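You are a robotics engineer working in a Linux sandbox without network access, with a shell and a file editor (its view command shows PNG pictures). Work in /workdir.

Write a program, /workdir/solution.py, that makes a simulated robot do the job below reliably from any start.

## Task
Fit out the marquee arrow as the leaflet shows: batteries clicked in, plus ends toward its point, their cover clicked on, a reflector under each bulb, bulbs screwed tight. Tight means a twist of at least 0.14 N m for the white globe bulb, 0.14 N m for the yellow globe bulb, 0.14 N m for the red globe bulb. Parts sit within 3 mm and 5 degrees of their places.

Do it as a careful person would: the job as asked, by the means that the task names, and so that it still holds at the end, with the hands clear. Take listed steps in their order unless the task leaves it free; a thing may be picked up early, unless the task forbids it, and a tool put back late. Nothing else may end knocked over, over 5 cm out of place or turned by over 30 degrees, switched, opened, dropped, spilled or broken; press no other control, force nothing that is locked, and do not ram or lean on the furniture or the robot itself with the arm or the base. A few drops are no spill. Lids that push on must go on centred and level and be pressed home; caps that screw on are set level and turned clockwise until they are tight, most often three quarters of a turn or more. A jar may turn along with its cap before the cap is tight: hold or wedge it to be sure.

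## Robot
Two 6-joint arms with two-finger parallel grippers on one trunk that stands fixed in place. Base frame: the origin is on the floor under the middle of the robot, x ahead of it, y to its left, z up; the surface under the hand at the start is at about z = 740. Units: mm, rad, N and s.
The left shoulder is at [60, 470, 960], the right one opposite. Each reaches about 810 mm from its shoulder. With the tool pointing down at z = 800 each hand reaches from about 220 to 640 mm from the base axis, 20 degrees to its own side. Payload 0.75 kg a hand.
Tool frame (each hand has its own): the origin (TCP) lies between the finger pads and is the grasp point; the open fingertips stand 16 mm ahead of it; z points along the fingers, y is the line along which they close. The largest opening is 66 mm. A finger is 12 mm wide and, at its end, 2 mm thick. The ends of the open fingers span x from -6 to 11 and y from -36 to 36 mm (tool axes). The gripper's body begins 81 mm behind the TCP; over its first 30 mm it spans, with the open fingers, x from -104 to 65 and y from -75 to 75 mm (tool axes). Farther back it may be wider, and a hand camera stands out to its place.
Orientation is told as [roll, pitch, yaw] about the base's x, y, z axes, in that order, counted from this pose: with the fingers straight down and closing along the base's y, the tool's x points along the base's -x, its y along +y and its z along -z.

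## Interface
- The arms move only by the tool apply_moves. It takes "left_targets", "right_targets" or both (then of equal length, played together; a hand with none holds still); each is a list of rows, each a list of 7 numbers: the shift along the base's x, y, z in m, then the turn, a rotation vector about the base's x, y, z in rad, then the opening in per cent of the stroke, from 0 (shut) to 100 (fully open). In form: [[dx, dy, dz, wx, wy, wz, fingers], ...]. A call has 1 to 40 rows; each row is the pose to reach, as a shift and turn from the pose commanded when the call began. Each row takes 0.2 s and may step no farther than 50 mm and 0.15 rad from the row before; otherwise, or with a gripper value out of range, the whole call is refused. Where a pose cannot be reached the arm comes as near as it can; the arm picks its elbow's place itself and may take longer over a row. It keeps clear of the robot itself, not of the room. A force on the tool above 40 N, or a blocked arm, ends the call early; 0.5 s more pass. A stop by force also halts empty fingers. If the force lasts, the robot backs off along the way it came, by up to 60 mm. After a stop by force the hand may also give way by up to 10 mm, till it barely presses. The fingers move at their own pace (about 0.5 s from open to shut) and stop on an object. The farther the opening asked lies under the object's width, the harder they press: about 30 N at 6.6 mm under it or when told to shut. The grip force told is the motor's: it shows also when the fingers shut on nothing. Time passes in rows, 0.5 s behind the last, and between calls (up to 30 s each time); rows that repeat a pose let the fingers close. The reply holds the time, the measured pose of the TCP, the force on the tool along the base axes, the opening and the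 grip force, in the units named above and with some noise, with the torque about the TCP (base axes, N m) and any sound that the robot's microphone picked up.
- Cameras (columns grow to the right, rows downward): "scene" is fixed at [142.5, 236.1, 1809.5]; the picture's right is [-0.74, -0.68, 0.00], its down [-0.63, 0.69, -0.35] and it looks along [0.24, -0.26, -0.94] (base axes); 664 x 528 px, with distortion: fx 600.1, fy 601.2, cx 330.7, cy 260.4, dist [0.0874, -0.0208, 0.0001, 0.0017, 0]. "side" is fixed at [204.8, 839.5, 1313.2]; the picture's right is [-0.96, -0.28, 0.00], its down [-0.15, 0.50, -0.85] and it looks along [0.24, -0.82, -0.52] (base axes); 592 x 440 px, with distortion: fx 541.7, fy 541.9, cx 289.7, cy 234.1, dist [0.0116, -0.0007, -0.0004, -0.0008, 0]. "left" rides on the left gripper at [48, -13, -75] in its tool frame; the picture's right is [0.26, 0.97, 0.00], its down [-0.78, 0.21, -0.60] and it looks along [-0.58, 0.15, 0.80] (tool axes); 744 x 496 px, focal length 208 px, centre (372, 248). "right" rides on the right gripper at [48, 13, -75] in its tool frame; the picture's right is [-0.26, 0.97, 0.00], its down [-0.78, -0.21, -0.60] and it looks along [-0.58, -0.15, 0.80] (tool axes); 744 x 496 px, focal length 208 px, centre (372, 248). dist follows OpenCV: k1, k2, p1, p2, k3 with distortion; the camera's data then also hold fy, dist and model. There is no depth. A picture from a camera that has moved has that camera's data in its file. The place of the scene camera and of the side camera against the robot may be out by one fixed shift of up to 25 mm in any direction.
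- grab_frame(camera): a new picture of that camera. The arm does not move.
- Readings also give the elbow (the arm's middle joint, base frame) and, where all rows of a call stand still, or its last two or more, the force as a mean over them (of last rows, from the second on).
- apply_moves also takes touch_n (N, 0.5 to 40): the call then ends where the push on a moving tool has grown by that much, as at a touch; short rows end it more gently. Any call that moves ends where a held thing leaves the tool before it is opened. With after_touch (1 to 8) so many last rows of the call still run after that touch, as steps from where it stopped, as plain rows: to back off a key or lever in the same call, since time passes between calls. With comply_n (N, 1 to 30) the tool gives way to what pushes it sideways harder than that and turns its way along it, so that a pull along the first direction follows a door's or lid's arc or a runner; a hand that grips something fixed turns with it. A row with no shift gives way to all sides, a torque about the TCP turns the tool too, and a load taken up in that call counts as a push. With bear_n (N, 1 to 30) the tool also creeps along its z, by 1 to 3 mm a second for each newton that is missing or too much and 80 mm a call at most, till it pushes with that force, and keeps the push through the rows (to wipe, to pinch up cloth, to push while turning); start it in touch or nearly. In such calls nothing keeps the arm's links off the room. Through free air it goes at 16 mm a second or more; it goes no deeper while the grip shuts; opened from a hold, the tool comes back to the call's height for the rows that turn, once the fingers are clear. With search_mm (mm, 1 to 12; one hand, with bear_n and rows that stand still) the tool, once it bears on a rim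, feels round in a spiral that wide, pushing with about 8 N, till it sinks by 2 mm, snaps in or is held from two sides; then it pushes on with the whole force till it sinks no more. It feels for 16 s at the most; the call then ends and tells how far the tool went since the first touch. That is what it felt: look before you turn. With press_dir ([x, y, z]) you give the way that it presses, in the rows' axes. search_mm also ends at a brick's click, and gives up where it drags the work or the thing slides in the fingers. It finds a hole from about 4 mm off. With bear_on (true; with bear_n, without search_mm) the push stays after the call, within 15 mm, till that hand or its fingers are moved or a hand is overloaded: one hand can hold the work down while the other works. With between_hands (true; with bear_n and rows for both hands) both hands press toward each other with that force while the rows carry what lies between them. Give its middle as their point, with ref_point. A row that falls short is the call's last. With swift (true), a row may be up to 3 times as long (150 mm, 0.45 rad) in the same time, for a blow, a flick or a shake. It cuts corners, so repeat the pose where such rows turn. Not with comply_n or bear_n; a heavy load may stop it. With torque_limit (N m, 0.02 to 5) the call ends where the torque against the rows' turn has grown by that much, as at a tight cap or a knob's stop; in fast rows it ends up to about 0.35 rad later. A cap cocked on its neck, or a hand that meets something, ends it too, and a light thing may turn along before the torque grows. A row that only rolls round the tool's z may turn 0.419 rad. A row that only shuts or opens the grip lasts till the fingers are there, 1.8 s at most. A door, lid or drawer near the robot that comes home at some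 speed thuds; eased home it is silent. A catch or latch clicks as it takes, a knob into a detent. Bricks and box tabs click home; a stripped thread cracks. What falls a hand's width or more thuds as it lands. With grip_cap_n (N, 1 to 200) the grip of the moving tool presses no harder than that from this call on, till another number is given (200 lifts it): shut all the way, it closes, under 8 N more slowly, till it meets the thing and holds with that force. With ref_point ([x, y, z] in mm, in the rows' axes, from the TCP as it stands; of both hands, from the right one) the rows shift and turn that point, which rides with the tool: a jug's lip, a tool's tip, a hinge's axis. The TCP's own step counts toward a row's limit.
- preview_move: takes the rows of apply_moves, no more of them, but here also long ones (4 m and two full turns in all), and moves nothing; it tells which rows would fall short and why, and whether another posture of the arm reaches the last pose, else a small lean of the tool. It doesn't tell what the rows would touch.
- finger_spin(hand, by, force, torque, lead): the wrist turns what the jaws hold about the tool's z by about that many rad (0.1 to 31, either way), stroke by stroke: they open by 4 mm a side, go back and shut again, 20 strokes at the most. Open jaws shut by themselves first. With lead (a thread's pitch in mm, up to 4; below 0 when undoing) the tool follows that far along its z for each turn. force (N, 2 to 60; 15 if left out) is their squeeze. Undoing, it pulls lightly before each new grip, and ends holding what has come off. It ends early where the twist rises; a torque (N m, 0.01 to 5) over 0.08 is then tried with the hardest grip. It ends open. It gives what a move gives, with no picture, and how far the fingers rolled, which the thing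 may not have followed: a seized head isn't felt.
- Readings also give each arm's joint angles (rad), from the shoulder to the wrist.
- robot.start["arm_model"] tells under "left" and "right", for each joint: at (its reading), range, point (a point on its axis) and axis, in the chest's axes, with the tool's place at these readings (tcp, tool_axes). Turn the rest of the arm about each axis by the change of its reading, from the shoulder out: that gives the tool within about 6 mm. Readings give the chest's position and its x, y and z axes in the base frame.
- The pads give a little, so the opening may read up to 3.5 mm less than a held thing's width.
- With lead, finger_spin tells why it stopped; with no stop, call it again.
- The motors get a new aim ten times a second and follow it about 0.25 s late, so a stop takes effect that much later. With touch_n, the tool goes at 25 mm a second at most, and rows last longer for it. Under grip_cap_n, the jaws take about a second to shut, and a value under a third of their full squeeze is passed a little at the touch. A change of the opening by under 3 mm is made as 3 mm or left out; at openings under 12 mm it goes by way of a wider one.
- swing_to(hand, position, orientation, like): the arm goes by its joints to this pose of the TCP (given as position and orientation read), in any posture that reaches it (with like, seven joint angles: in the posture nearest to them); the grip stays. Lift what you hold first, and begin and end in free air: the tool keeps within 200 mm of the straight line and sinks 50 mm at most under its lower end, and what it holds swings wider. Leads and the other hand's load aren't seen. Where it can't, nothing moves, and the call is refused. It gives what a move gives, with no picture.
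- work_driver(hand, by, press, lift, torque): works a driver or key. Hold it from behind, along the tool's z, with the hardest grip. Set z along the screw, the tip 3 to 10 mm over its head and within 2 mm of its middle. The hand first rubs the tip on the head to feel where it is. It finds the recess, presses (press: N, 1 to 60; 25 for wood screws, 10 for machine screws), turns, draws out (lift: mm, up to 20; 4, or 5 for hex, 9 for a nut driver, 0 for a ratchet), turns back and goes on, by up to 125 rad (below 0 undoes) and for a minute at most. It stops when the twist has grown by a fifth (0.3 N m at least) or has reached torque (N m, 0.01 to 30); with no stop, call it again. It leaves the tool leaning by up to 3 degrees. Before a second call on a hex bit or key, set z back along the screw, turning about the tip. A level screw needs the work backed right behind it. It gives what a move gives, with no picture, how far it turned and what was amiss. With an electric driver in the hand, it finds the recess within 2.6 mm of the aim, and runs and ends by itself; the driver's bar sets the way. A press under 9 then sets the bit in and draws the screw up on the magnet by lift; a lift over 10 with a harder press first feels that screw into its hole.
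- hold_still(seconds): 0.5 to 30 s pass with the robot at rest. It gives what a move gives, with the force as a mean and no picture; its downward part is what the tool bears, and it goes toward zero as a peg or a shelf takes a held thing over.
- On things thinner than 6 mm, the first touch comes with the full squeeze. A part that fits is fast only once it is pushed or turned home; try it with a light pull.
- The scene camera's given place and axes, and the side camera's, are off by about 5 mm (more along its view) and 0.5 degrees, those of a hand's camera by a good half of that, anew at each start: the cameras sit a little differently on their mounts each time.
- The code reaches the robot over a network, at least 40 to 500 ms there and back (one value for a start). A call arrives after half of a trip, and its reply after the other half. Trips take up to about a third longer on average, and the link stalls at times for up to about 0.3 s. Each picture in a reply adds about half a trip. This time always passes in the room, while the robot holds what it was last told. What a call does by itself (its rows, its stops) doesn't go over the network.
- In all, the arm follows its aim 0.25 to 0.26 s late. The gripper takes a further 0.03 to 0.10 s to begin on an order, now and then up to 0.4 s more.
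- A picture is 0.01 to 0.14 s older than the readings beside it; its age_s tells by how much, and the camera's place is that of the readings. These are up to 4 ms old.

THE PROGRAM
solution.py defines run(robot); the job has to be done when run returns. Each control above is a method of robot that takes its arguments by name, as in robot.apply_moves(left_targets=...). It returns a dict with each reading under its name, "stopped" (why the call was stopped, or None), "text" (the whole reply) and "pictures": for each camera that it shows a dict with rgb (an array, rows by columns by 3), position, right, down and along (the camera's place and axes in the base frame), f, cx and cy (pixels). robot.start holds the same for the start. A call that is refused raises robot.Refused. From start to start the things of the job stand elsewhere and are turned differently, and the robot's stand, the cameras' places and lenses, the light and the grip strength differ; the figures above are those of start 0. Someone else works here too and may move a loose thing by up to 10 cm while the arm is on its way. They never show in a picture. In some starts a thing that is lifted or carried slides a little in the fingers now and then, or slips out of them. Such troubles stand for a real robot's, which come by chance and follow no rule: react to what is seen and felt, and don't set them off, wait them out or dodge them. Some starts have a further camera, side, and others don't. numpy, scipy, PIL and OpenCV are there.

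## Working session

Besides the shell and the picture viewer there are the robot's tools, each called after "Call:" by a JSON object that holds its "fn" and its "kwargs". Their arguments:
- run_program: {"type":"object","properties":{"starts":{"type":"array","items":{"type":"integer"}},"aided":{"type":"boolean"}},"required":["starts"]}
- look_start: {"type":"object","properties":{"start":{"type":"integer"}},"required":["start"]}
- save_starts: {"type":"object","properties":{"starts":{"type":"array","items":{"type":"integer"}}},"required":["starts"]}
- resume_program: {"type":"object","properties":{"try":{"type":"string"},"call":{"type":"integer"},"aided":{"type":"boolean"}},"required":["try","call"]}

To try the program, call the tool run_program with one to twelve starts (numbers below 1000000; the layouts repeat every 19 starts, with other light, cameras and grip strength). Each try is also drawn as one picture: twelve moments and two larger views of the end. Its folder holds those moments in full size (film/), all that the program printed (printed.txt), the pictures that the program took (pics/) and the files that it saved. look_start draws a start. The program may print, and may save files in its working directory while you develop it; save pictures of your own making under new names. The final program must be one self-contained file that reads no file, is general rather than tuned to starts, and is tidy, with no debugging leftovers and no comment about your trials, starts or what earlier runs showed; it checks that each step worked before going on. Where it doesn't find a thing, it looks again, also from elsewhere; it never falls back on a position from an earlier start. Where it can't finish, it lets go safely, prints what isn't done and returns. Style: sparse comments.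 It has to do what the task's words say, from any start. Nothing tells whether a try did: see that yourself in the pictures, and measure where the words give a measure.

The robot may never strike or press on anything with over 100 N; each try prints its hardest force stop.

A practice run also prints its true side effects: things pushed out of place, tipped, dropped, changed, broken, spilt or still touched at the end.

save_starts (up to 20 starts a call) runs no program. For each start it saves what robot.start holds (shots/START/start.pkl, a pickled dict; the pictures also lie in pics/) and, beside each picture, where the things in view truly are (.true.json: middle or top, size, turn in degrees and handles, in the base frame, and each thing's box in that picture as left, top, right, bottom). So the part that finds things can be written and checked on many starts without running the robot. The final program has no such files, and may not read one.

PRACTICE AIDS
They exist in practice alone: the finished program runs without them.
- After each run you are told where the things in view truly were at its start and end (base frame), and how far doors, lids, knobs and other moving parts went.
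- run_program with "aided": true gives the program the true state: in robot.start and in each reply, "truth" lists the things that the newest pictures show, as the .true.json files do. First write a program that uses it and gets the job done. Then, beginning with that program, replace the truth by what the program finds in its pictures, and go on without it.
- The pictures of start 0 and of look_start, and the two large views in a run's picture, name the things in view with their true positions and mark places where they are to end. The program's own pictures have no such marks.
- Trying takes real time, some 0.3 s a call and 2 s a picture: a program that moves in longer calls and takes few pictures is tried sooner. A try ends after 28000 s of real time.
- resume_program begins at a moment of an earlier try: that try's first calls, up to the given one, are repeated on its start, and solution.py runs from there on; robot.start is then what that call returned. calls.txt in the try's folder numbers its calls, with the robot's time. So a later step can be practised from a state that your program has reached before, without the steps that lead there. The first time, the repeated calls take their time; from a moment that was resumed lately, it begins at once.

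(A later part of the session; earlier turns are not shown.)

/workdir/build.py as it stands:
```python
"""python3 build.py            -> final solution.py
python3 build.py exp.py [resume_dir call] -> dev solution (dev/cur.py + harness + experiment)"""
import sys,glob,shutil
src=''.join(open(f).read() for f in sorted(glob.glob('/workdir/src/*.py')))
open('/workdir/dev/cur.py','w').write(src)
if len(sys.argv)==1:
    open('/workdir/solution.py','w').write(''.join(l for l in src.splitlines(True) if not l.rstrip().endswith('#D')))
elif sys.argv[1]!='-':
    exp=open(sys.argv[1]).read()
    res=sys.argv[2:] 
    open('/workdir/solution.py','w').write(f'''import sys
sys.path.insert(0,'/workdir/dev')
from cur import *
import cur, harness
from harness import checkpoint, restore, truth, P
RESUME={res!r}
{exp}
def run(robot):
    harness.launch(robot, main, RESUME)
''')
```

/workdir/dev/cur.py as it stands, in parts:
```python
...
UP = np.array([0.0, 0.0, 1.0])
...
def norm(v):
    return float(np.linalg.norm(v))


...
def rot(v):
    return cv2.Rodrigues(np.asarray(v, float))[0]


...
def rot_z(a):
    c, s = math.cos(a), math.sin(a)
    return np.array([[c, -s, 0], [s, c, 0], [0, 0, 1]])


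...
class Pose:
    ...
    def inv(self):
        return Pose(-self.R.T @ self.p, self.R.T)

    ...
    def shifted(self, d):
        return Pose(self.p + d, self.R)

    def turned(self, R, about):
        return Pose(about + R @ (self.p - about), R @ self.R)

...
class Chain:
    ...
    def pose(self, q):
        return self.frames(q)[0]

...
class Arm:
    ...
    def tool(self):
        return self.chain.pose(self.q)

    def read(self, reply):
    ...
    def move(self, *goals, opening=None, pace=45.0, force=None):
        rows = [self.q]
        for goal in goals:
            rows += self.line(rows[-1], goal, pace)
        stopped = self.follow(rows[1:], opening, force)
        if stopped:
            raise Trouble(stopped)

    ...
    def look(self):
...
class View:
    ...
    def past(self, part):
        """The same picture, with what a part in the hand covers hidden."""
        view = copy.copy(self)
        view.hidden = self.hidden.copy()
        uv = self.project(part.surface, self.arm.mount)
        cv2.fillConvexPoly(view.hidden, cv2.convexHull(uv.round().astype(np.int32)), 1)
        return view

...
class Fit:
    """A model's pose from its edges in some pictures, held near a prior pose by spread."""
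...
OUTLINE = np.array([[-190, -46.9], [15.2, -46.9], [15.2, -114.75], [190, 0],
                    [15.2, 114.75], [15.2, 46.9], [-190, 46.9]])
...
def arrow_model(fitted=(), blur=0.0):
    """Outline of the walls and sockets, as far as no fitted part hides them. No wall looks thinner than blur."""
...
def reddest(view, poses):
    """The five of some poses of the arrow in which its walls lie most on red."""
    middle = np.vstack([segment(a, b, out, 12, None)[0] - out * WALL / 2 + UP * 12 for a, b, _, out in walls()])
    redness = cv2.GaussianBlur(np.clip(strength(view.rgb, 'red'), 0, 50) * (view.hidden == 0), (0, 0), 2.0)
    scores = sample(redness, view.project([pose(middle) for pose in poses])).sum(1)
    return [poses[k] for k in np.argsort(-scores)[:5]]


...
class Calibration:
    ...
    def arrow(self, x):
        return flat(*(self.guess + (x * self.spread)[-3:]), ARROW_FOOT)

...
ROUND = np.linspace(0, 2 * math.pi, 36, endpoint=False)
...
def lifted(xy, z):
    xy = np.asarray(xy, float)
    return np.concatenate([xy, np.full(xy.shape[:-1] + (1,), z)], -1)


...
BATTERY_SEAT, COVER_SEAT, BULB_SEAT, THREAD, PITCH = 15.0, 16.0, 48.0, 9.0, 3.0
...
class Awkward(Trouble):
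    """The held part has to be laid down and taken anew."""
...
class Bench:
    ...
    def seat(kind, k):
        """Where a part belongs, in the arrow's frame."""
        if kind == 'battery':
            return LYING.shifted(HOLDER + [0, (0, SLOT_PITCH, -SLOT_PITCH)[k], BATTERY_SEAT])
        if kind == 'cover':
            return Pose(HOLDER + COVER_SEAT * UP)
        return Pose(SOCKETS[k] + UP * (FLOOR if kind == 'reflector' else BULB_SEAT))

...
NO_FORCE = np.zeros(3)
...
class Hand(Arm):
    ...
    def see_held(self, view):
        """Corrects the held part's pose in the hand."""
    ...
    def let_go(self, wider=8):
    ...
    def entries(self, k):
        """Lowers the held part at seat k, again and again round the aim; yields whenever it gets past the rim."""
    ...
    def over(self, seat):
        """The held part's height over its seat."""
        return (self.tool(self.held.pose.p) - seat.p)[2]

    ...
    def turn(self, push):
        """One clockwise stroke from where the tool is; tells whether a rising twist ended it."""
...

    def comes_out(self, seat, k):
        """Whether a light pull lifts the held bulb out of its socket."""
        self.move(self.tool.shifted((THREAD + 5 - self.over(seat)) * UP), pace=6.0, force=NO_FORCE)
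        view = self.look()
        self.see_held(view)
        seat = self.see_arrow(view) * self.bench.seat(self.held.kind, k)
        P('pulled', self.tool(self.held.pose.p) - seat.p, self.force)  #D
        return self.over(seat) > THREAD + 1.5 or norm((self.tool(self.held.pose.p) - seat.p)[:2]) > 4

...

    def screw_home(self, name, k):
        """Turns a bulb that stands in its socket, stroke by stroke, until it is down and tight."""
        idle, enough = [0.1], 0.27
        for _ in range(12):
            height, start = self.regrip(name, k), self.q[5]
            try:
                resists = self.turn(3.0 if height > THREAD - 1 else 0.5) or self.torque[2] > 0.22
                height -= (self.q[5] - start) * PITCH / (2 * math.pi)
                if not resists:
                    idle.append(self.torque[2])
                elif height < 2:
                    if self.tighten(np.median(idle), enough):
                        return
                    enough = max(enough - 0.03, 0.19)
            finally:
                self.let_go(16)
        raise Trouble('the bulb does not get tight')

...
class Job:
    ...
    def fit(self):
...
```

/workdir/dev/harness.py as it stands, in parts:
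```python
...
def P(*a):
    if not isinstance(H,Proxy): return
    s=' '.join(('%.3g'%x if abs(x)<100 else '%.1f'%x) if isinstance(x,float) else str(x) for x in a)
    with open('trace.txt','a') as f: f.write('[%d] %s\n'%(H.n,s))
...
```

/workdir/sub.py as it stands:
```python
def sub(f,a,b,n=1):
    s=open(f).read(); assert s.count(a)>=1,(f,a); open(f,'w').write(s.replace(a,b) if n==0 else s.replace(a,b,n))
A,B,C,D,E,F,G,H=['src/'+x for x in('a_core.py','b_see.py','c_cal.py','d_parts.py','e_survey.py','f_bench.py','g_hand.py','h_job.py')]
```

```bash
cd /workdir && cat src/b_see.py
```

```text
# ----------------------------------------------------------------- cameras

FINGER_EDGES = np.array([[[-2.8, 0.33, 12.55], [-23.94, 6.14, -45.87]],
                         [[8.1, 2.52, 15.19], [14.56, 16.15, -16.82]],
                         [[7.0, 0.12, 15.86], [0.52, 0.0, 15.6]],
                         [[-19.12, 7.75, -60.96], [-19.16, 7.74, -69.96]],
                         [[18.63, 27.05, -60.08], [18.54, 27.14, -66.04]]])
FINGER_HULLS = [[[8, 0, 16], [8, 2.4, 16], [-1.6, 0, 16], [-1.6, 2.4, 16], [18.8, 5.5, -38],
                 [18.8, 25, -38], [-26.5, 6.5, -53], [-26.5, 27, -53], [-24, 7, -59], [18, 7, -59]],
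                [[x, y, z] for y in (6, 28) for x, z in
                 ((19, -37), (24.5, -43), (26.5, -49), (26, -54.5), (23, -58.5), (18.6, -60), (0, -50))],
                [[x, y, z] for x in (-19.2, 18.7) for y in (7.6, 27.2) for z in (-57, -72)]]

FEATURES = {'red': (1, -2, 1), 'green': (-1, 2, -1), 'wood': (1, 0, -1), 'silver': (-1.1, 0.1, 1.2), 'sheen': (-0.8, 0.3, 1.1),
            'bright': (0.3, 0.4, 0.3), 'dark': (-0.3, -0.4, -0.3)}


def strength(rgb, feature):
    """A colour, or a step in colour, as a number; the feature 'any' counts every difference."""
    if feature == 'any':
        colour = rgb - rgb.mean(-1, keepdims=True)
        return np.sqrt((rgb ** 2).mean(-1) + 4 * (colour ** 2).sum(-1))
    if feature == 'metal':
        return np.maximum(strength(rgb, 'silver'), 0.3 * strength(rgb, 'dark'))
    return rgb @ np.float32(FEATURES[feature])


def sample(image, uv):
    uv = np.asarray(uv, np.float32)
    count, width = uv.size // 2, int(uv.size ** 0.5) + 1
    square = np.resize(uv, (count // width + 1, width, 2))
    values = cv2.remap(image, square, None, cv2.INTER_LINEAR, borderMode=cv2.BORDER_REPLICATE)
    return values.reshape((-1,) + image.shape[2:])[:count].reshape(uv.shape[:-1] + image.shape[2:])


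class View:
    """One picture with its camera."""

    def __init__(self, picture):
        self.rgb = picture['rgb'].astype(np.float32)
        self.focal = vec(picture['f'], picture.get('fy', picture['f']))
        self.centre = vec(picture['cx'] - 0.5, picture['cy'])
        self.dist = picture.get('dist')
        u, _, v = np.linalg.svd(np.c_[picture['right'], picture['down'], picture['along']])
        self.pose = Pose(picture['position'], u @ v)
        self.arm = None

    def project(self, points, pose=None):
        pose = pose or self.pose
        local = (np.asarray(points, float) - pose.p) @ pose.R
        xy = local[..., :2] / np.maximum(local[..., 2:], 1.0)
        if self.dist is not None:
            k1, k2, p1, p2, k3 = self.dist
            x, y = xy[..., 0], xy[..., 1]
            r = np.minimum(x * x + y * y, 2)
            g = 1 + r * (k1 + r * (k2 + r * k3))
            xy = np.stack([x * g + 2 * p1 * x * y + p2 * (r + 2 * x * x),
                           y * g + 2 * p2 * x * y + p1 * (r + 2 * y * y)], -1)
        return np.clip(xy * self.focal + self.centre, -9999, 9999)

    @cached_property
    def hidden(self):
        """Pixels at the picture's border or behind the fingers."""
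        mask = np.ones(self.rgb.shape[:2], np.uint8)
        mask[3:-3, 3:-3] = 0
        if self.arm:
            mask[465:] = 1
            for side in (1, -1):
                for hull in FINGER_HULLS:
                    points = (np.array(hull) + [0, self.width / 2, 0]) * [1, side, 1]
                    uv = self.project(points, self.arm.mount).round().astype(np.int32)
                    cv2.fillConvexPoly(mask, cv2.convexHull(uv), 1)
        return cv2.dilate(mask, np.ones((5, 5), np.uint8))

    def within(self, frame):
        """The same picture, with its camera given in another frame."""
        view = copy.copy(self)
        view.pose = frame.inv * self.pose
        return view

    def past(self, part):
        """The same picture, with what a part in the hand covers hidden."""
        view = copy.copy(self)
        view.hidden = self.hidden.copy()
        uv = self.project(part.surface, self.arm.mount)
        cv2.fillConvexPoly(view.hidden, cv2.convexHull(uv.round().astype(np.int32)), 1)
        return view

    def sees(self, points):
        return sample(self.hidden, self.project(points)) == 0

    @cached_property
    def gradients(self):
        smooth = cv2.GaussianBlur(self.rgb, (0, 0), 1.1)
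        return [cv2.Sobel(smooth, -1, *order, ksize=1) for order in ((1, 0), (0, 1))]

    def edginess(self, points, tangents, outward, feature):
        """How much each point lies on such an edge, from -1 to 1; 0 where it is hidden."""
        uv = self.project(points)
        normals = unit(self.project(points + 0.1 * tangents) - uv)[..., ::-1] * [1, -1]
        normals *= np.sign(((self.project(points + 0.1 * outward) - uv) * normals).sum(-1, keepdims=True))
        across, down = (sample(gradient, uv) for gradient in self.gradients)
        fall = strength(-across * normals[..., :1] - down * normals[..., 1:], feature)
        slant = strength(across * normals[..., 1:] - down * normals[..., :1], feature)
        return np.tanh((fall - np.abs(slant)) / 16) * (sample(self.hidden, uv) == 0)


# ------------------------------------------------------------ edge fitting

def segment(a, b, outward, count, feature):
    """Edge points: (places, tangents, outward directions, the feature that is higher inside)."""
    a, b = np.asarray(a, float), np.asarray(b, float)
    places = a + np.linspace(0, 1, count)[:, None] * (b - a)
    return places, np.tile(unit(b - a), (count, 1)), np.tile(outward, (count, 1)).astype(float), feature


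def arc(centre, radius, angles, feature, outward=1.0, upward=0.0):
    radial = np.c_[np.cos(angles), np.sin(angles), np.zeros(len(angles))]
    return centre + radius * radial, np.cross(UP, radial), outward * radial + upward * UP, feature


def search_edges(view, feature, uv, normals, reach):
    """The strongest falling step of a feature along each normal: offset and strength."""
    steps = np.arange(-reach - 1, reach + 1.01, 0.5)
    along = normals[:, ::-1] * [1, -1]
    line = uv[:, None] + steps[:, None] * normals[:, None]
    profile = sum(sample(view.rgb, line + k * along[:, None]) for k in (-1, 0, 1)) / 3
    slope = strength(cv2.GaussianBlur(profile[:, :-2] - profile[:, 2:], (5, 1), 1.0), feature)
    steps, a, b, c = steps[2:-2], slope[:, :-2], slope[:, 1:-1], slope[:, 2:]
    crests, offsets = b * ((b >= a) & (b >= c)), steps + 0.25 * (a - c) / np.minimum(a - 2 * b + c, -1e-6)
    chosen = np.arange(len(uv)), np.argmax(crests * (1 - 0.5 * (steps / reach) ** 2), 1)
    return np.clip(offsets[chosen], -reach, reach), crests[chosen]


class Fit:
    """A model's pose from its edges in some pictures, held near a prior pose by spread."""

    def __init__(self, views, model, prior, spread, reaches=(8, 5, 3, 2), start=None, masked=True):
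        self.pose, self.score, self.count, self.info = start or prior, 0.0, 0, np.zeros((6, 6))
        spread = np.asarray(spread, float)
        self.stiffness = np.linalg.inv(spread) if spread.ndim == 2 else np.diag(1 / spread ** 2)
        for reach in reaches:
            edges = [self.measure(view, model, reach, masked) for view in views]
            self.total = sum(total for _, total in edges)
            found = [(view, points) for view, (points, _) in zip(views, edges) if len(points)]
            if sum(len(points) for _, points in found) < 6:
                self.score, self.count = 0.0, 0
                return
            for scale in (reach / 2, reach / 4, max(reach / 6, 0.35)):
                misfit = self.step(found, prior, scale)
            self.count = int((np.abs(misfit) < 0.8).sum())
            self.score = self.count / self.total

    def measure(self, view, model, reach, masked):
        """Rows of model place, picture place and picture normal; and how many were looked for."""
        found, total = [np.zeros((0, 7))], 0
        for places, tangents, outward, feature in model(self.pose.inv(view.pose.p)):
            world = self.pose(places)
            uv = view.project(world)
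            along = unit(view.project(self.pose(places + 0.1 * tangents)) - uv)
            normals = along[:, ::-1] * [1, -1]
            normals *= np.sign(((view.project(self.pose(places + 0.1 * outward)) - uv) * normals).sum(1))[:, None]
            seen = view.sees(world) if masked else ((uv > 4) & (uv < vec(*view.rgb.shape[1::-1]) - 5)).all(1)
            if not seen.any():
                continue
            total += int(seen.sum())
            places, uv, normals = places[seen], uv[seen], normals[seen]
            offset, steepness = search_edges(view, feature, uv, normals, reach)
            targets = uv + offset[:, None] * normals
            good = steepness > 4
            if masked:
                good &= sample(view.hidden, targets) == 0
            found.append(np.c_[places, targets, normals][good])
        return np.vstack(found), total

    def step(self, found, prior, scale):
        misfit, J = [], []
        for view, points in found:
            world, targets, normals = self.pose(points[:, :3]), points[:, 3:5], points[:, 5:]
            uv = view.project(world)
            slopes = np.stack([((view.project(world + 0.01 * e) - uv) * normals).sum(1) for e in np.eye(3)], 1) / 0.01
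            misfit.append(((uv - targets) * normals).sum(1))
            J.append(np.c_[slopes, np.cross(world - self.pose.p, slopes)])
        misfit, J = np.concatenate(misfit), np.vstack(J)
        weights = 1 / (1 + (misfit / scale) ** 2) ** 2 / max(0.6, scale) ** 2
        self.info = J.T @ (weights[:, None] * J)
        pull = J.T @ (weights * misfit) + self.stiffness @ self.pose.minus(prior)
        change = -np.linalg.solve(self.info + self.stiffness, pull)
        self.pose = self.pose.nudged(change)
        return misfit + J @ change

    @property
    def doubt(self):
        return np.sqrt(np.diag(np.linalg.inv(self.info + self.stiffness)))


def finger_model(width):
    outward = [[-1, 0, 0], [1, 1, 0], [0, 0, 1], [-1, 0, 0], [1, 1, 0]]
    edges = []
    for side in (vec(1, 1, 1), vec(1, -1, 1)):
        for ends, out, count in zip(FINGER_EDGES + [0, width / 2, 0], outward, (14, 12, 4, 6, 4)):
            edges.append(segment(*(ends * side), side * out, count, 'dark'))
    return lambda eye: edges


# --------------------------------------------------------------- the arrow

OUTLINE = np.array([[-190, -46.9], [15.2, -46.9], [15.2, -114.75], [190, 0],
                    [15.2, 114.75], [15.2, 46.9], [-190, 46.9]])
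ARROW_FOOT, WALL, WALL_TOP, FLOOR = TABLE + 2, 2.7, 19.9, 3.3
SOCKETS = np.array([[-67.9, 0, 0], [2.15, 0, 0], [56.2, 44.95, 0], [56.2, -44.95, 0], [112.2, 0, 0]])
BULBS = ('white', 'white', 'yellow', 'yellow', 'red')
SOCKET_RADIUS, SOCKET_TOP = 9.35, 21.8
HOLDER = vec(-138, 0, 0)
SLOT_PITCH = 18.2


def walls():
    for a, b in zip(OUTLINE, np.roll(OUTLINE, -1, 0)):
        along = unit(np.r_[b - a, 0])
        yield np.r_[a, 0], np.r_[b, 0], along, np.cross(along, UP)


def tube_edges(eye, foot, radius, height, feature, count=9):
    """Outline of an upright cylinder."""
    facing = heading(eye - foot)
    half = math.acos(min(1, radius / norm((eye - foot)[:2])))
    return [arc(foot, radius, facing + half * np.linspace(-0.85, 0.85, count), feature),
            arc(foot + height * UP, radius, facing + math.pi + (math.pi - half) * np.linspace(-0.9, 0.9, count), feature)]


def in_sight(points, eye, balls):
    """Which points the eye sees past some balls, each given as x, y, z and radius."""
    centres = balls[:, :3] - eye
    depth = unit(points - eye) @ centres.T
    crossed = (centres ** 2).sum(1) - depth ** 2 < (balls[:, 3] + 0.5) ** 2
    return ~(crossed & (depth > 0) & (depth < np.linalg.norm(points - eye, axis=-1)[..., None])).any(-1)


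def visible(edge, eye, balls):
    seen = in_sight(edge[0], eye, balls)
    return *(column[seen] for column in edge[:3]), edge[3]


def arrow_model(fitted=(), blur=0.0):
    """Outline of the walls and sockets, as far as no fitted part hides them. No wall looks thinner than blur."""
    balls = np.vstack([np.zeros((0, 4))] + [Part(kind, Bench.seat(kind, k)).balls for kind, k in fitted])

    def edges(eye):
        parts = []
        for a, b, along, out in walls():
            ahead = (eye - a) @ out
            a, b, count = a + 6 * along, b - 6 * along, int(norm(b - a) / 6)
            width = WALL + abs(ahead) * (WALL_TOP - FLOOR / 2) / eye[2]
            halo = out * ((width ** 4 + blur ** 4) ** 0.25 - width) / 2
            outer = UP * (0 if ahead > 0 else WALL_TOP) + halo
            inner = UP * (FLOOR if ahead < -WALL else WALL_TOP) - WALL * out - halo
            parts += [segment(a + outer, b + outer, out, count, 'red'), segment(a + inner, b + inner, -out, count, 'red')]
        parts = [visible(merged(parts)[0], eye, balls)]
        for k, socket in enumerate(SOCKETS):
            hidden = (('reflector', k) in fitted) + ((BULBS[k], k) in fitted)
            parts += tube_edges(eye, socket + FLOOR * UP, SOCKET_RADIUS, SOCKET_TOP - FLOOR, 'dark', 6)[hidden:]
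        return merged(parts)
    return edges


def reddest(view, poses):
    """The five of some poses of the arrow in which its walls lie most on red."""
    middle = np.vstack([segment(a, b, out, 12, None)[0] - out * WALL / 2 + UP * 12 for a, b, _, out in walls()])
    redness = cv2.GaussianBlur(np.clip(strength(view.rgb, 'red'), 0, 50) * (view.hidden == 0), (0, 0), 2.0)
    scores = sample(redness, view.project([pose(middle) for pose in poses])).sum(1)
    return [poses[k] for k in np.argsort(-scores)[:5]]


def merged(parts):
    features = sorted({part[3] for part in parts})
    return [(*(np.vstack([part[k] for part in parts if part[3] == feature]) for k in range(3)), feature)
            for feature in features]
```

```bash
cd /workdir && cat tmp/t_ver.py | head -50; cat py; cat src/f_bench.py | sed -n 1,150p
```

```text
from t_list import *
import glob
def job_at(run,n):
    k=min([int(f.split('/')[-1][:-4]) for f in glob.glob(f'runs/{run}/ck/*.pkl')],key=lambda k:abs(k-n) if k>=n else 1e3+n-k)
    return ck(run,k)
def cases():
    for i in range(19):
        B,v,_=tbench(i);J=Job(FR(i));J.bench=B
        yield 's%d'%i,J,v,truth(i)
    for s in (19,21,25,26,28,29,33,34):
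        run='025_start%d'%s;L=load(run);ns=pics(L,'scene')
        for n in ns[1:14:4]:
            J=job_at(run,n);v=View(unpack(L[n]['r'])['pictures']['scene']);v.pose=J.scene_pose
            T=L[n]['r']['truth'];T=T['things'] if isinstance(T,dict) else T
            a=[t for t in T if 'red marquee' in t['name']][0];J.bench.arrow=flat(*a['centre'][:2],np.radians(a['yaw']),ARROW_FOOT)
            yield '%d:%d'%(s,n),J,v,T
if __name__=='__main__':
    out=[]
    for tag,J,v,T in cases():
        S=J.survey(v,J.bench.arrow);J.refuted=[]
        for name in NM:
            for p in J.sighted(S,name):
                d=lambda t:norm((np.array(t['centre'])-p.pose.p)[:2])
                t=min([t for t in T if any(n in t['name'] for n in NM.values())],key=d)
                what=[k for k in NM if NM[k] in t['name']][0] if d(t)<22 else 'none'
                inarrow=depth_inside(J.bench.arrow(lifted(OUTLINE,0)),p.pose.p)>0
                out.append((tag,name,what,inarrow,p,v))
    import pickle
    keep={}
    rows=[]
    for tag,name,what,ia,p,v in out:
        keep[tag]=(cv2.imencode('.png',v.rgb.astype(np.uint8))[1],v.focal,v.centre,v.dist,v.pose);rows.append((tag,name,what,ia,p))
    pickle.dump((keep,rows),open('tmp/ver.pkl','wb'));print(len(rows))
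#!/bin/bash
PYTHONPATH=/workdir/dev:/workdir/tmp:$PYTHONPATH exec python3 "$@"


# --------------------------------------------------------------- the bench

BATTERY_SEAT, COVER_SEAT, BULB_SEAT, THREAD, PITCH = 15.0, 16.0, 48.0, 9.0, 3.0
RACK, IN_RACK = (70, 100, 45), RACK_TOP + 25
MARGIN = 0.06  # room kept under a point of the hand, per mm that it lies from the tool's origin
ALL_WAYS = unit(np.array(list(np.ndindex(3, 3, 3))) - 1.0)
LYING = Pose([0, 0, 0], rot_y(math.pi / 2))
# Balls, as x, y, z and radius in its own frame, that together hold a part.
BALLS = {'battery': [[0, 0, z, 7.5] for z in range(-20, 21, 5)],
         'reflector': [[r * math.cos(a), r * math.sin(a), z, 5] for a in ROUND[::2] for r, z in ((20, 12), (12, 5))],
         'cover': ([[x, y, 4, 6] for x in range(-28, 29, 7) for y in range(-24, 25, 8)]
                   + [[x, 0, 15, 6] for x in range(-10, 11, 5)]),
         **dict.fromkeys(BULBS, [[0, 0, 0, GLOBE], [0, 0, -19, 9.5], [0, 0, -27, 6.5], [0, 0, -32, 6.5]])}


class Part:
    def __init__(self, kind, pose, eye=None, score=1.0):
        self.kind, self.pose, self.eye, self.score = kind, pose, eye, score

    def near(self, pose, within):
        return norm((self.pose.p - pose.p)[:2]) < within

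    def in_line(self, pose, within):
        """Whether that pose lies on the line of sight along which the part was seen."""
        return norm(np.cross(unit(self.pose.p - self.eye), pose.p - self.eye)) < within

    @property
    def surface(self):
        balls = self.balls
        return np.vstack([balls[:, :3] + balls[:, 3:] * way for way in ALL_WAYS])

    @property
    def balls(self):
        balls = np.array(BALLS[self.kind], float)
        return np.c_[self.pose(balls[:, :3]), balls[:, 3]]


class Awkward(Trouble):
    """The held part has to be laid down and taken anew."""


class Missing(Trouble):
    def __init__(self, part, complaint='is not where it was seen'):
        super().__init__(f'the {part.kind} {complaint}')
        self.part = part


@lru_cache(None)
def gripper_points(opening):
    """Points on the fingers, the gripper's body and the camera, in the tool frame."""
    points = []
    for back in (0, 3, 7, 12, 18, 25, 33, 42, 52, 65, 85):
        for x in np.linspace(max(-1.6 - 0.36 * back, -27), min(8 + 0.2 * back + 0.5 * max(0, back - 50), 27), 3):
            for y in (0.1 * back, min(2.4 + 0.426 * back, 28)):
                points += [[x, side * (opening / 2 + y), FINGERTIP - back] for side in (1, -1)]
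    points += [[x, y, -81] for x in np.linspace(-104, 65, 12) for y in np.linspace(-75, 75, 11) if min(abs(x), abs(y)) < 46]
    points += [[x, y, -111] for x in (-108, 70) for y in np.linspace(-45, 45, 7)]
    return np.array(points + [[x, y, -68] for x in (40, 60) for y in (-28, -14, 0, 14, 28)])


def cells(points):
    """Columns and rows of points in the maps."""
    return ((np.asarray(points)[..., :2] - GRID[0, 0]) / PIXEL)[..., ::-1]


def stamp(heights, corners, top, filled=True):
    layer, polygon = np.zeros_like(heights), [np.int32(cells(corners) * 16)]
    if filled:
        cv2.fillPoly(layer, polygon, top, shift=4)
    else:
        cv2.polylines(layer, polygon, True, top, 2, shift=4)
    np.maximum(heights, layer, out=heights)


def stamp_ball(heights, centre, radius):
    column, row = cells(centre).round().astype(int)
    window = slice(max(row - 12, 0), max(row + 13, 0)), slice(max(column - 12, 0), max(column + 13, 0))
    rise = radius ** 2 - ((GRID[window] - centre[:2]) ** 2).sum(-1)
    heights[window] = np.maximum(heights[window], (centre[2] + np.sqrt(np.abs(rise))) * (rise > 0))


def widened(heights, margin):
    size = 2 * round(margin / PIXEL) + 1
    return cv2.dilate(heights, cv2.getStructuringElement(cv2.MORPH_ELLIPSE, (size, size)))


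def distances(mask):
    return np.minimum(cv2.distanceTransform(np.uint8(mask == 0), cv2.DIST_L2, 5), 999) * PIXEL


def headroom(heights, poses, points):
    """For each pose, how far the lowest of the points that ride on it is above what lies under it."""
    world = np.einsum('nij,kj->nki', [pose.R for pose in poses], points) + np.array([pose.p for pose in poses])[:, None]
    return (world[..., 2] - MARGIN * np.linalg.norm(points, axis=1) - sample(heights, cells(world).round())).min(1)


class Bench:
    """What is known of the table: trays, clutter, the arrow with its fitted parts, and loose parts."""

    def __init__(self, arrow, trays, clutter):
        self.arrow = self.home = arrow
        self.loose, self.fitted, self.begun = [], set(), None
        corners = np.vstack([trays[name](rectangle(*TRAYS[name])) for name in trays] + [arrow(lifted(OUTLINE, 0))])
        self.known = cv2.convexHull(np.float32(corners[:, :2]))[:, 0].astype(float)
        self.inside = np.float32(depth_inside(self.known, GRID))
        clutter = (clutter > 0) & (self.inside < -5)
        self.clutter = np.float32(TABLE + np.minimum(30 + 1.4 * distances(~clutter), 150) * clutter)
        self.set_trays(trays)

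    def set_trays(self, trays):
        self.trays, self.ground = trays, self.clutter.copy()
        for name, tray in trays.items():
            stamp(self.ground, tray(rectangle(*TRAYS[name])), TRAY_FLOOR)
            stamp(self.ground, tray(rectangle(*np.subtract(TRAYS[name], 2))), TRAY_RIM, filled=False)
        stamp(self.ground, trays['right'](rectangle(*RACK)), RACK_TOP)

    def racked(self, centre):
        """Whether a globe at that point belongs to a bulb that stands in a hole of the rack."""
        return box(RACK[0] - 12, RACK[1] - 12, RACK[2])(*self.trays['right'].inv(centre)[:2]) and abs(centre[2] - IN_RACK) < 4

    @staticmethod
    def seat(kind, k):
        """Where a part belongs, in the arrow's frame."""
        if kind == 'battery':
            return LYING.shifted(HOLDER + [0, (0, SLOT_PITCH, -SLOT_PITCH)[k], BATTERY_SEAT])
        if kind == 'cover':
            return Pose(HOLDER + COVER_SEAT * UP)
        return Pose(SOCKETS[k] + UP * (FLOOR if kind == 'reflector' else BULB_SEAT))

    @property
    def filled(self):
        """The seats that have a part in them, home or not."""
        return self.fitted | ({self.begun} - {None})

    def ground_at(self, point):
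        return float(sample(self.ground, cells([point]).round())[0])

    def serves(self, states, arm, point, reach):
        """Whether the arm can press down on that point of the arrow, in each of the arrow's states."""
        world = placed(states, point)
        near = np.linalg.norm((world - arm.chain.base.p)[..., :2], axis=-1) < reach
        return (near & (world[..., 0] > PLATE_FRONT + 78) & (sample(self.inside, cells(world)) > 0))[..., 0]

    def overhang(self, states):
        """How far each corner of the arrow lies beyond what is known to be table."""
        return -sample(self.inside, cells(placed(states, OUTLINE)))

    def at_home(self, states, shift, turn):
```

```bash
cd /workdir && cat > tmp/e16.py <<'EOF'
from sub import *
s=open(G).read()
a=s.index("    def comes_out(self, seat, k):"); b=s.index("    def screw_home(")
new='''    def off_thread(self, view, k):
        """Where the held bulb is from the start of its thread, be the arrow flat on the table or hanging from the bulb."""
        bench, view, bulb = self.bench, view.past(self.held), self.tool(self.held.pose.p)
        start = bench.seat(self.held.kind, k).p + THREAD * UP
        shift = bulb - bench.arrow(start - 1.5 * UP)
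        hanging = [bench.arrow.shifted(shift).turned(rot(np.cross(UP, out) * max(shift[2], 0) / lever + turn * UP), bulb)
                   for way in ROUND[::3] for out in [rot_z(way)[:, 0]] for turn in (0, 0.025, -0.025, 0.05, -0.05)
                   for lever in [((bench.arrow(lifted(OUTLINE, 0)) - bulb) @ out).max()]]
        fits = [Fit([view], arrow_model(bench.filled), guess, [5, 5, 3, 0.02, 0.02, 0.04], (8, 5, 3, 2))
                for guess in [bench.arrow] + reddest(view, hanging)]
        P('hang', *['%d %.1f' % (fit.count, (fit.pose.inv(bulb) - start)[2]) for fit in fits])  #D
        return max(fits, key=lambda fit: fit.count).pose.inv(bulb) - start

    def comes_out(self, seat, k):
        """Whether a light pull, and then a longer one, lifts the held bulb out of its socket."""
        start = self.tool
        for rise in (4, 16):
            self.move(self.tool.shifted((THREAD + rise - self.over(seat)) * UP), pace=6.0, force=NO_FORCE)
            view = self.look()
            self.see_held(view)
            off = self.off_thread(view, k)
            P('pulled', rise, off, self.tool(self.held.pose.p) - seat.p, self.force)  #D
            if off[2] < rise / 3 and norm(off[:2]) < 4:
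                self.move(start, pace=6.0, force=NO_FORCE)
                return False
        return True

    def start_thread(self, k):
        """Sets the held bulb in its socket and turns it; it is let go only once its thread has caught."""
        (seat, _), loose = next(self.entries(k)), False
        try:
            self.turn(3.5)
            loose = self.comes_out(seat, k)
        finally:
            if not loose:
                self.bench.begun = self.held.kind, k
                self.let_go(16)
        if loose:
            raise Awkward('the thread does not catch')

'''
open(G,'w').write(s[:a]+new+s[b:])
EOF
python3 -c "import sys; sys.path.insert(0,'/workdir'); exec(open('tmp/e16.py').read())" && python3 build.py - && grep -n "def hand_view" -A12 tmp/t_*.py | head -30; grep -n "def ck" -A8 tmp/t_*.py | head -12; grep -n "class Fake" -A12 tmp/t_*.py | head -16
```

```text
(no output)
```

```bash
cd /workdir && grep -rn "def hand_view" -A12 dev/*.py tmp/*.py | head -30; grep -rn "def ck" -A8 dev/*.py tmp/*.py | head -12; grep -rn "class Fake" -A12 dev/*.py tmp/*.py | head -16;  grep -rn "def draw" -A12 dev/*.py tmp/*.py | head -16
```

```text
dev/off.py:10:def hand_view(fake,arm,n):
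dev/off.py-11-    k=max(k for k in fake.L if k<n and arm.name+'_position' in fake.L[k]['r']);arm.read(fake.L[k]['r']);fake.n=n;arm.robot=fake
dev/off.py-12-    return arm.look()
dev/off.py-13-def pics(L,cam): return [n for n,e in L.items() if e['name']=='grab_frame' and e['kw']['camera']==cam]
dev/off.py-14-def bgr(v): return v.rgb[...,::-1].clip(0,255).astype(np.uint8).copy()
dev/off.py-15-def draw(v,model,pose,im=None,s=1,col=(0,255,0)):
dev/off.py-16-    if im is None: im=cv2.resize(bgr(v),None,fx=s,fy=s,interpolation=cv2.INTER_CUBIC)
dev/off.py-17-    for places,*_ in model(pose.inv(v.pose.p)):
dev/off.py-18-        for uv in v.project(pose(places)): cv2.circle(im,tuple((((uv+.5)*s-.5)*8).round().astype(int)),6,col,-1,cv2.LINE_AA,3)
dev/off.py-19-    return im
dev/off.py-20-def ck(run,n): return Un(open(f'/workdir/runs/{run}/ck/{n}.pkl','rb')).load()
dev/off.py:20:def ck(run,n): return Un(open(f'/workdir/runs/{run}/ck/{n}.pkl','rb')).load()
dev/off.py:7:class Fake:
dev/off.py-8-    def __init__(s,L): s.start=unpack(L[min(L)]['r']);s.L=L
dev/off.py-9-    def grab_frame(s,camera): return unpack(s.L[s.n]['r'])
dev/off.py-10-def hand_view(fake,arm,n):
dev/off.py-11-    k=max(k for k in fake.L if k<n and arm.name+'_position' in fake.L[k]['r']);arm.read(fake.L[k]['r']);fake.n=n;arm.robot=fake
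dev/off.py-12-    return arm.look()
dev/off.py-13-def pics(L,cam): return [n for n,e in L.items() if e['name']=='grab_frame' and e['kw']['camera']==cam]
dev/off.py-14-def bgr(v): return v.rgb[...,::-1].clip(0,255).astype(np.uint8).copy()
dev/off.py-15-def draw(v,model,pose,im=None,s=1,col=(0,255,0)):
dev/off.py-16-    if im is None: im=cv2.resize(bgr(v),None,fx=s,fy=s,interpolation=cv2.INTER_CUBIC)
dev/off.py-17-    for places,*_ in model(pose.inv(v.pose.p)):
dev/off.py-18-        for uv in v.project(pose(places)): cv2.circle(im,tuple((((uv+.5)*s-.5)*8).round().astype(int)),6,col,-1,cv2.LINE_AA,3)
dev/off.py-19-    return im
dev/off.py:15:def draw(v,model,pose,im=None,s=1,col=(0,255,0)):
dev/off.py-16-    if im is None: im=cv2.resize(bgr(v),None,fx=s,fy=s,interpolation=cv2.INTER_CUBIC)
dev/off.py-17-    for places,*_ in model(pose.inv(v.pose.p)):
dev/off.py-18-        for uv in v.project(pose(places)): cv2.circle(im,tuple((((uv+.5)*s-.5)*8).round().astype(int)),6,col,-1,cv2.LINE_AA,3)
dev/off.py-19-    return im
dev/off.py-20-def ck(run,n): return Un(open(f'/workdir/runs/{run}/ck/{n}.pkl','rb')).load()
```

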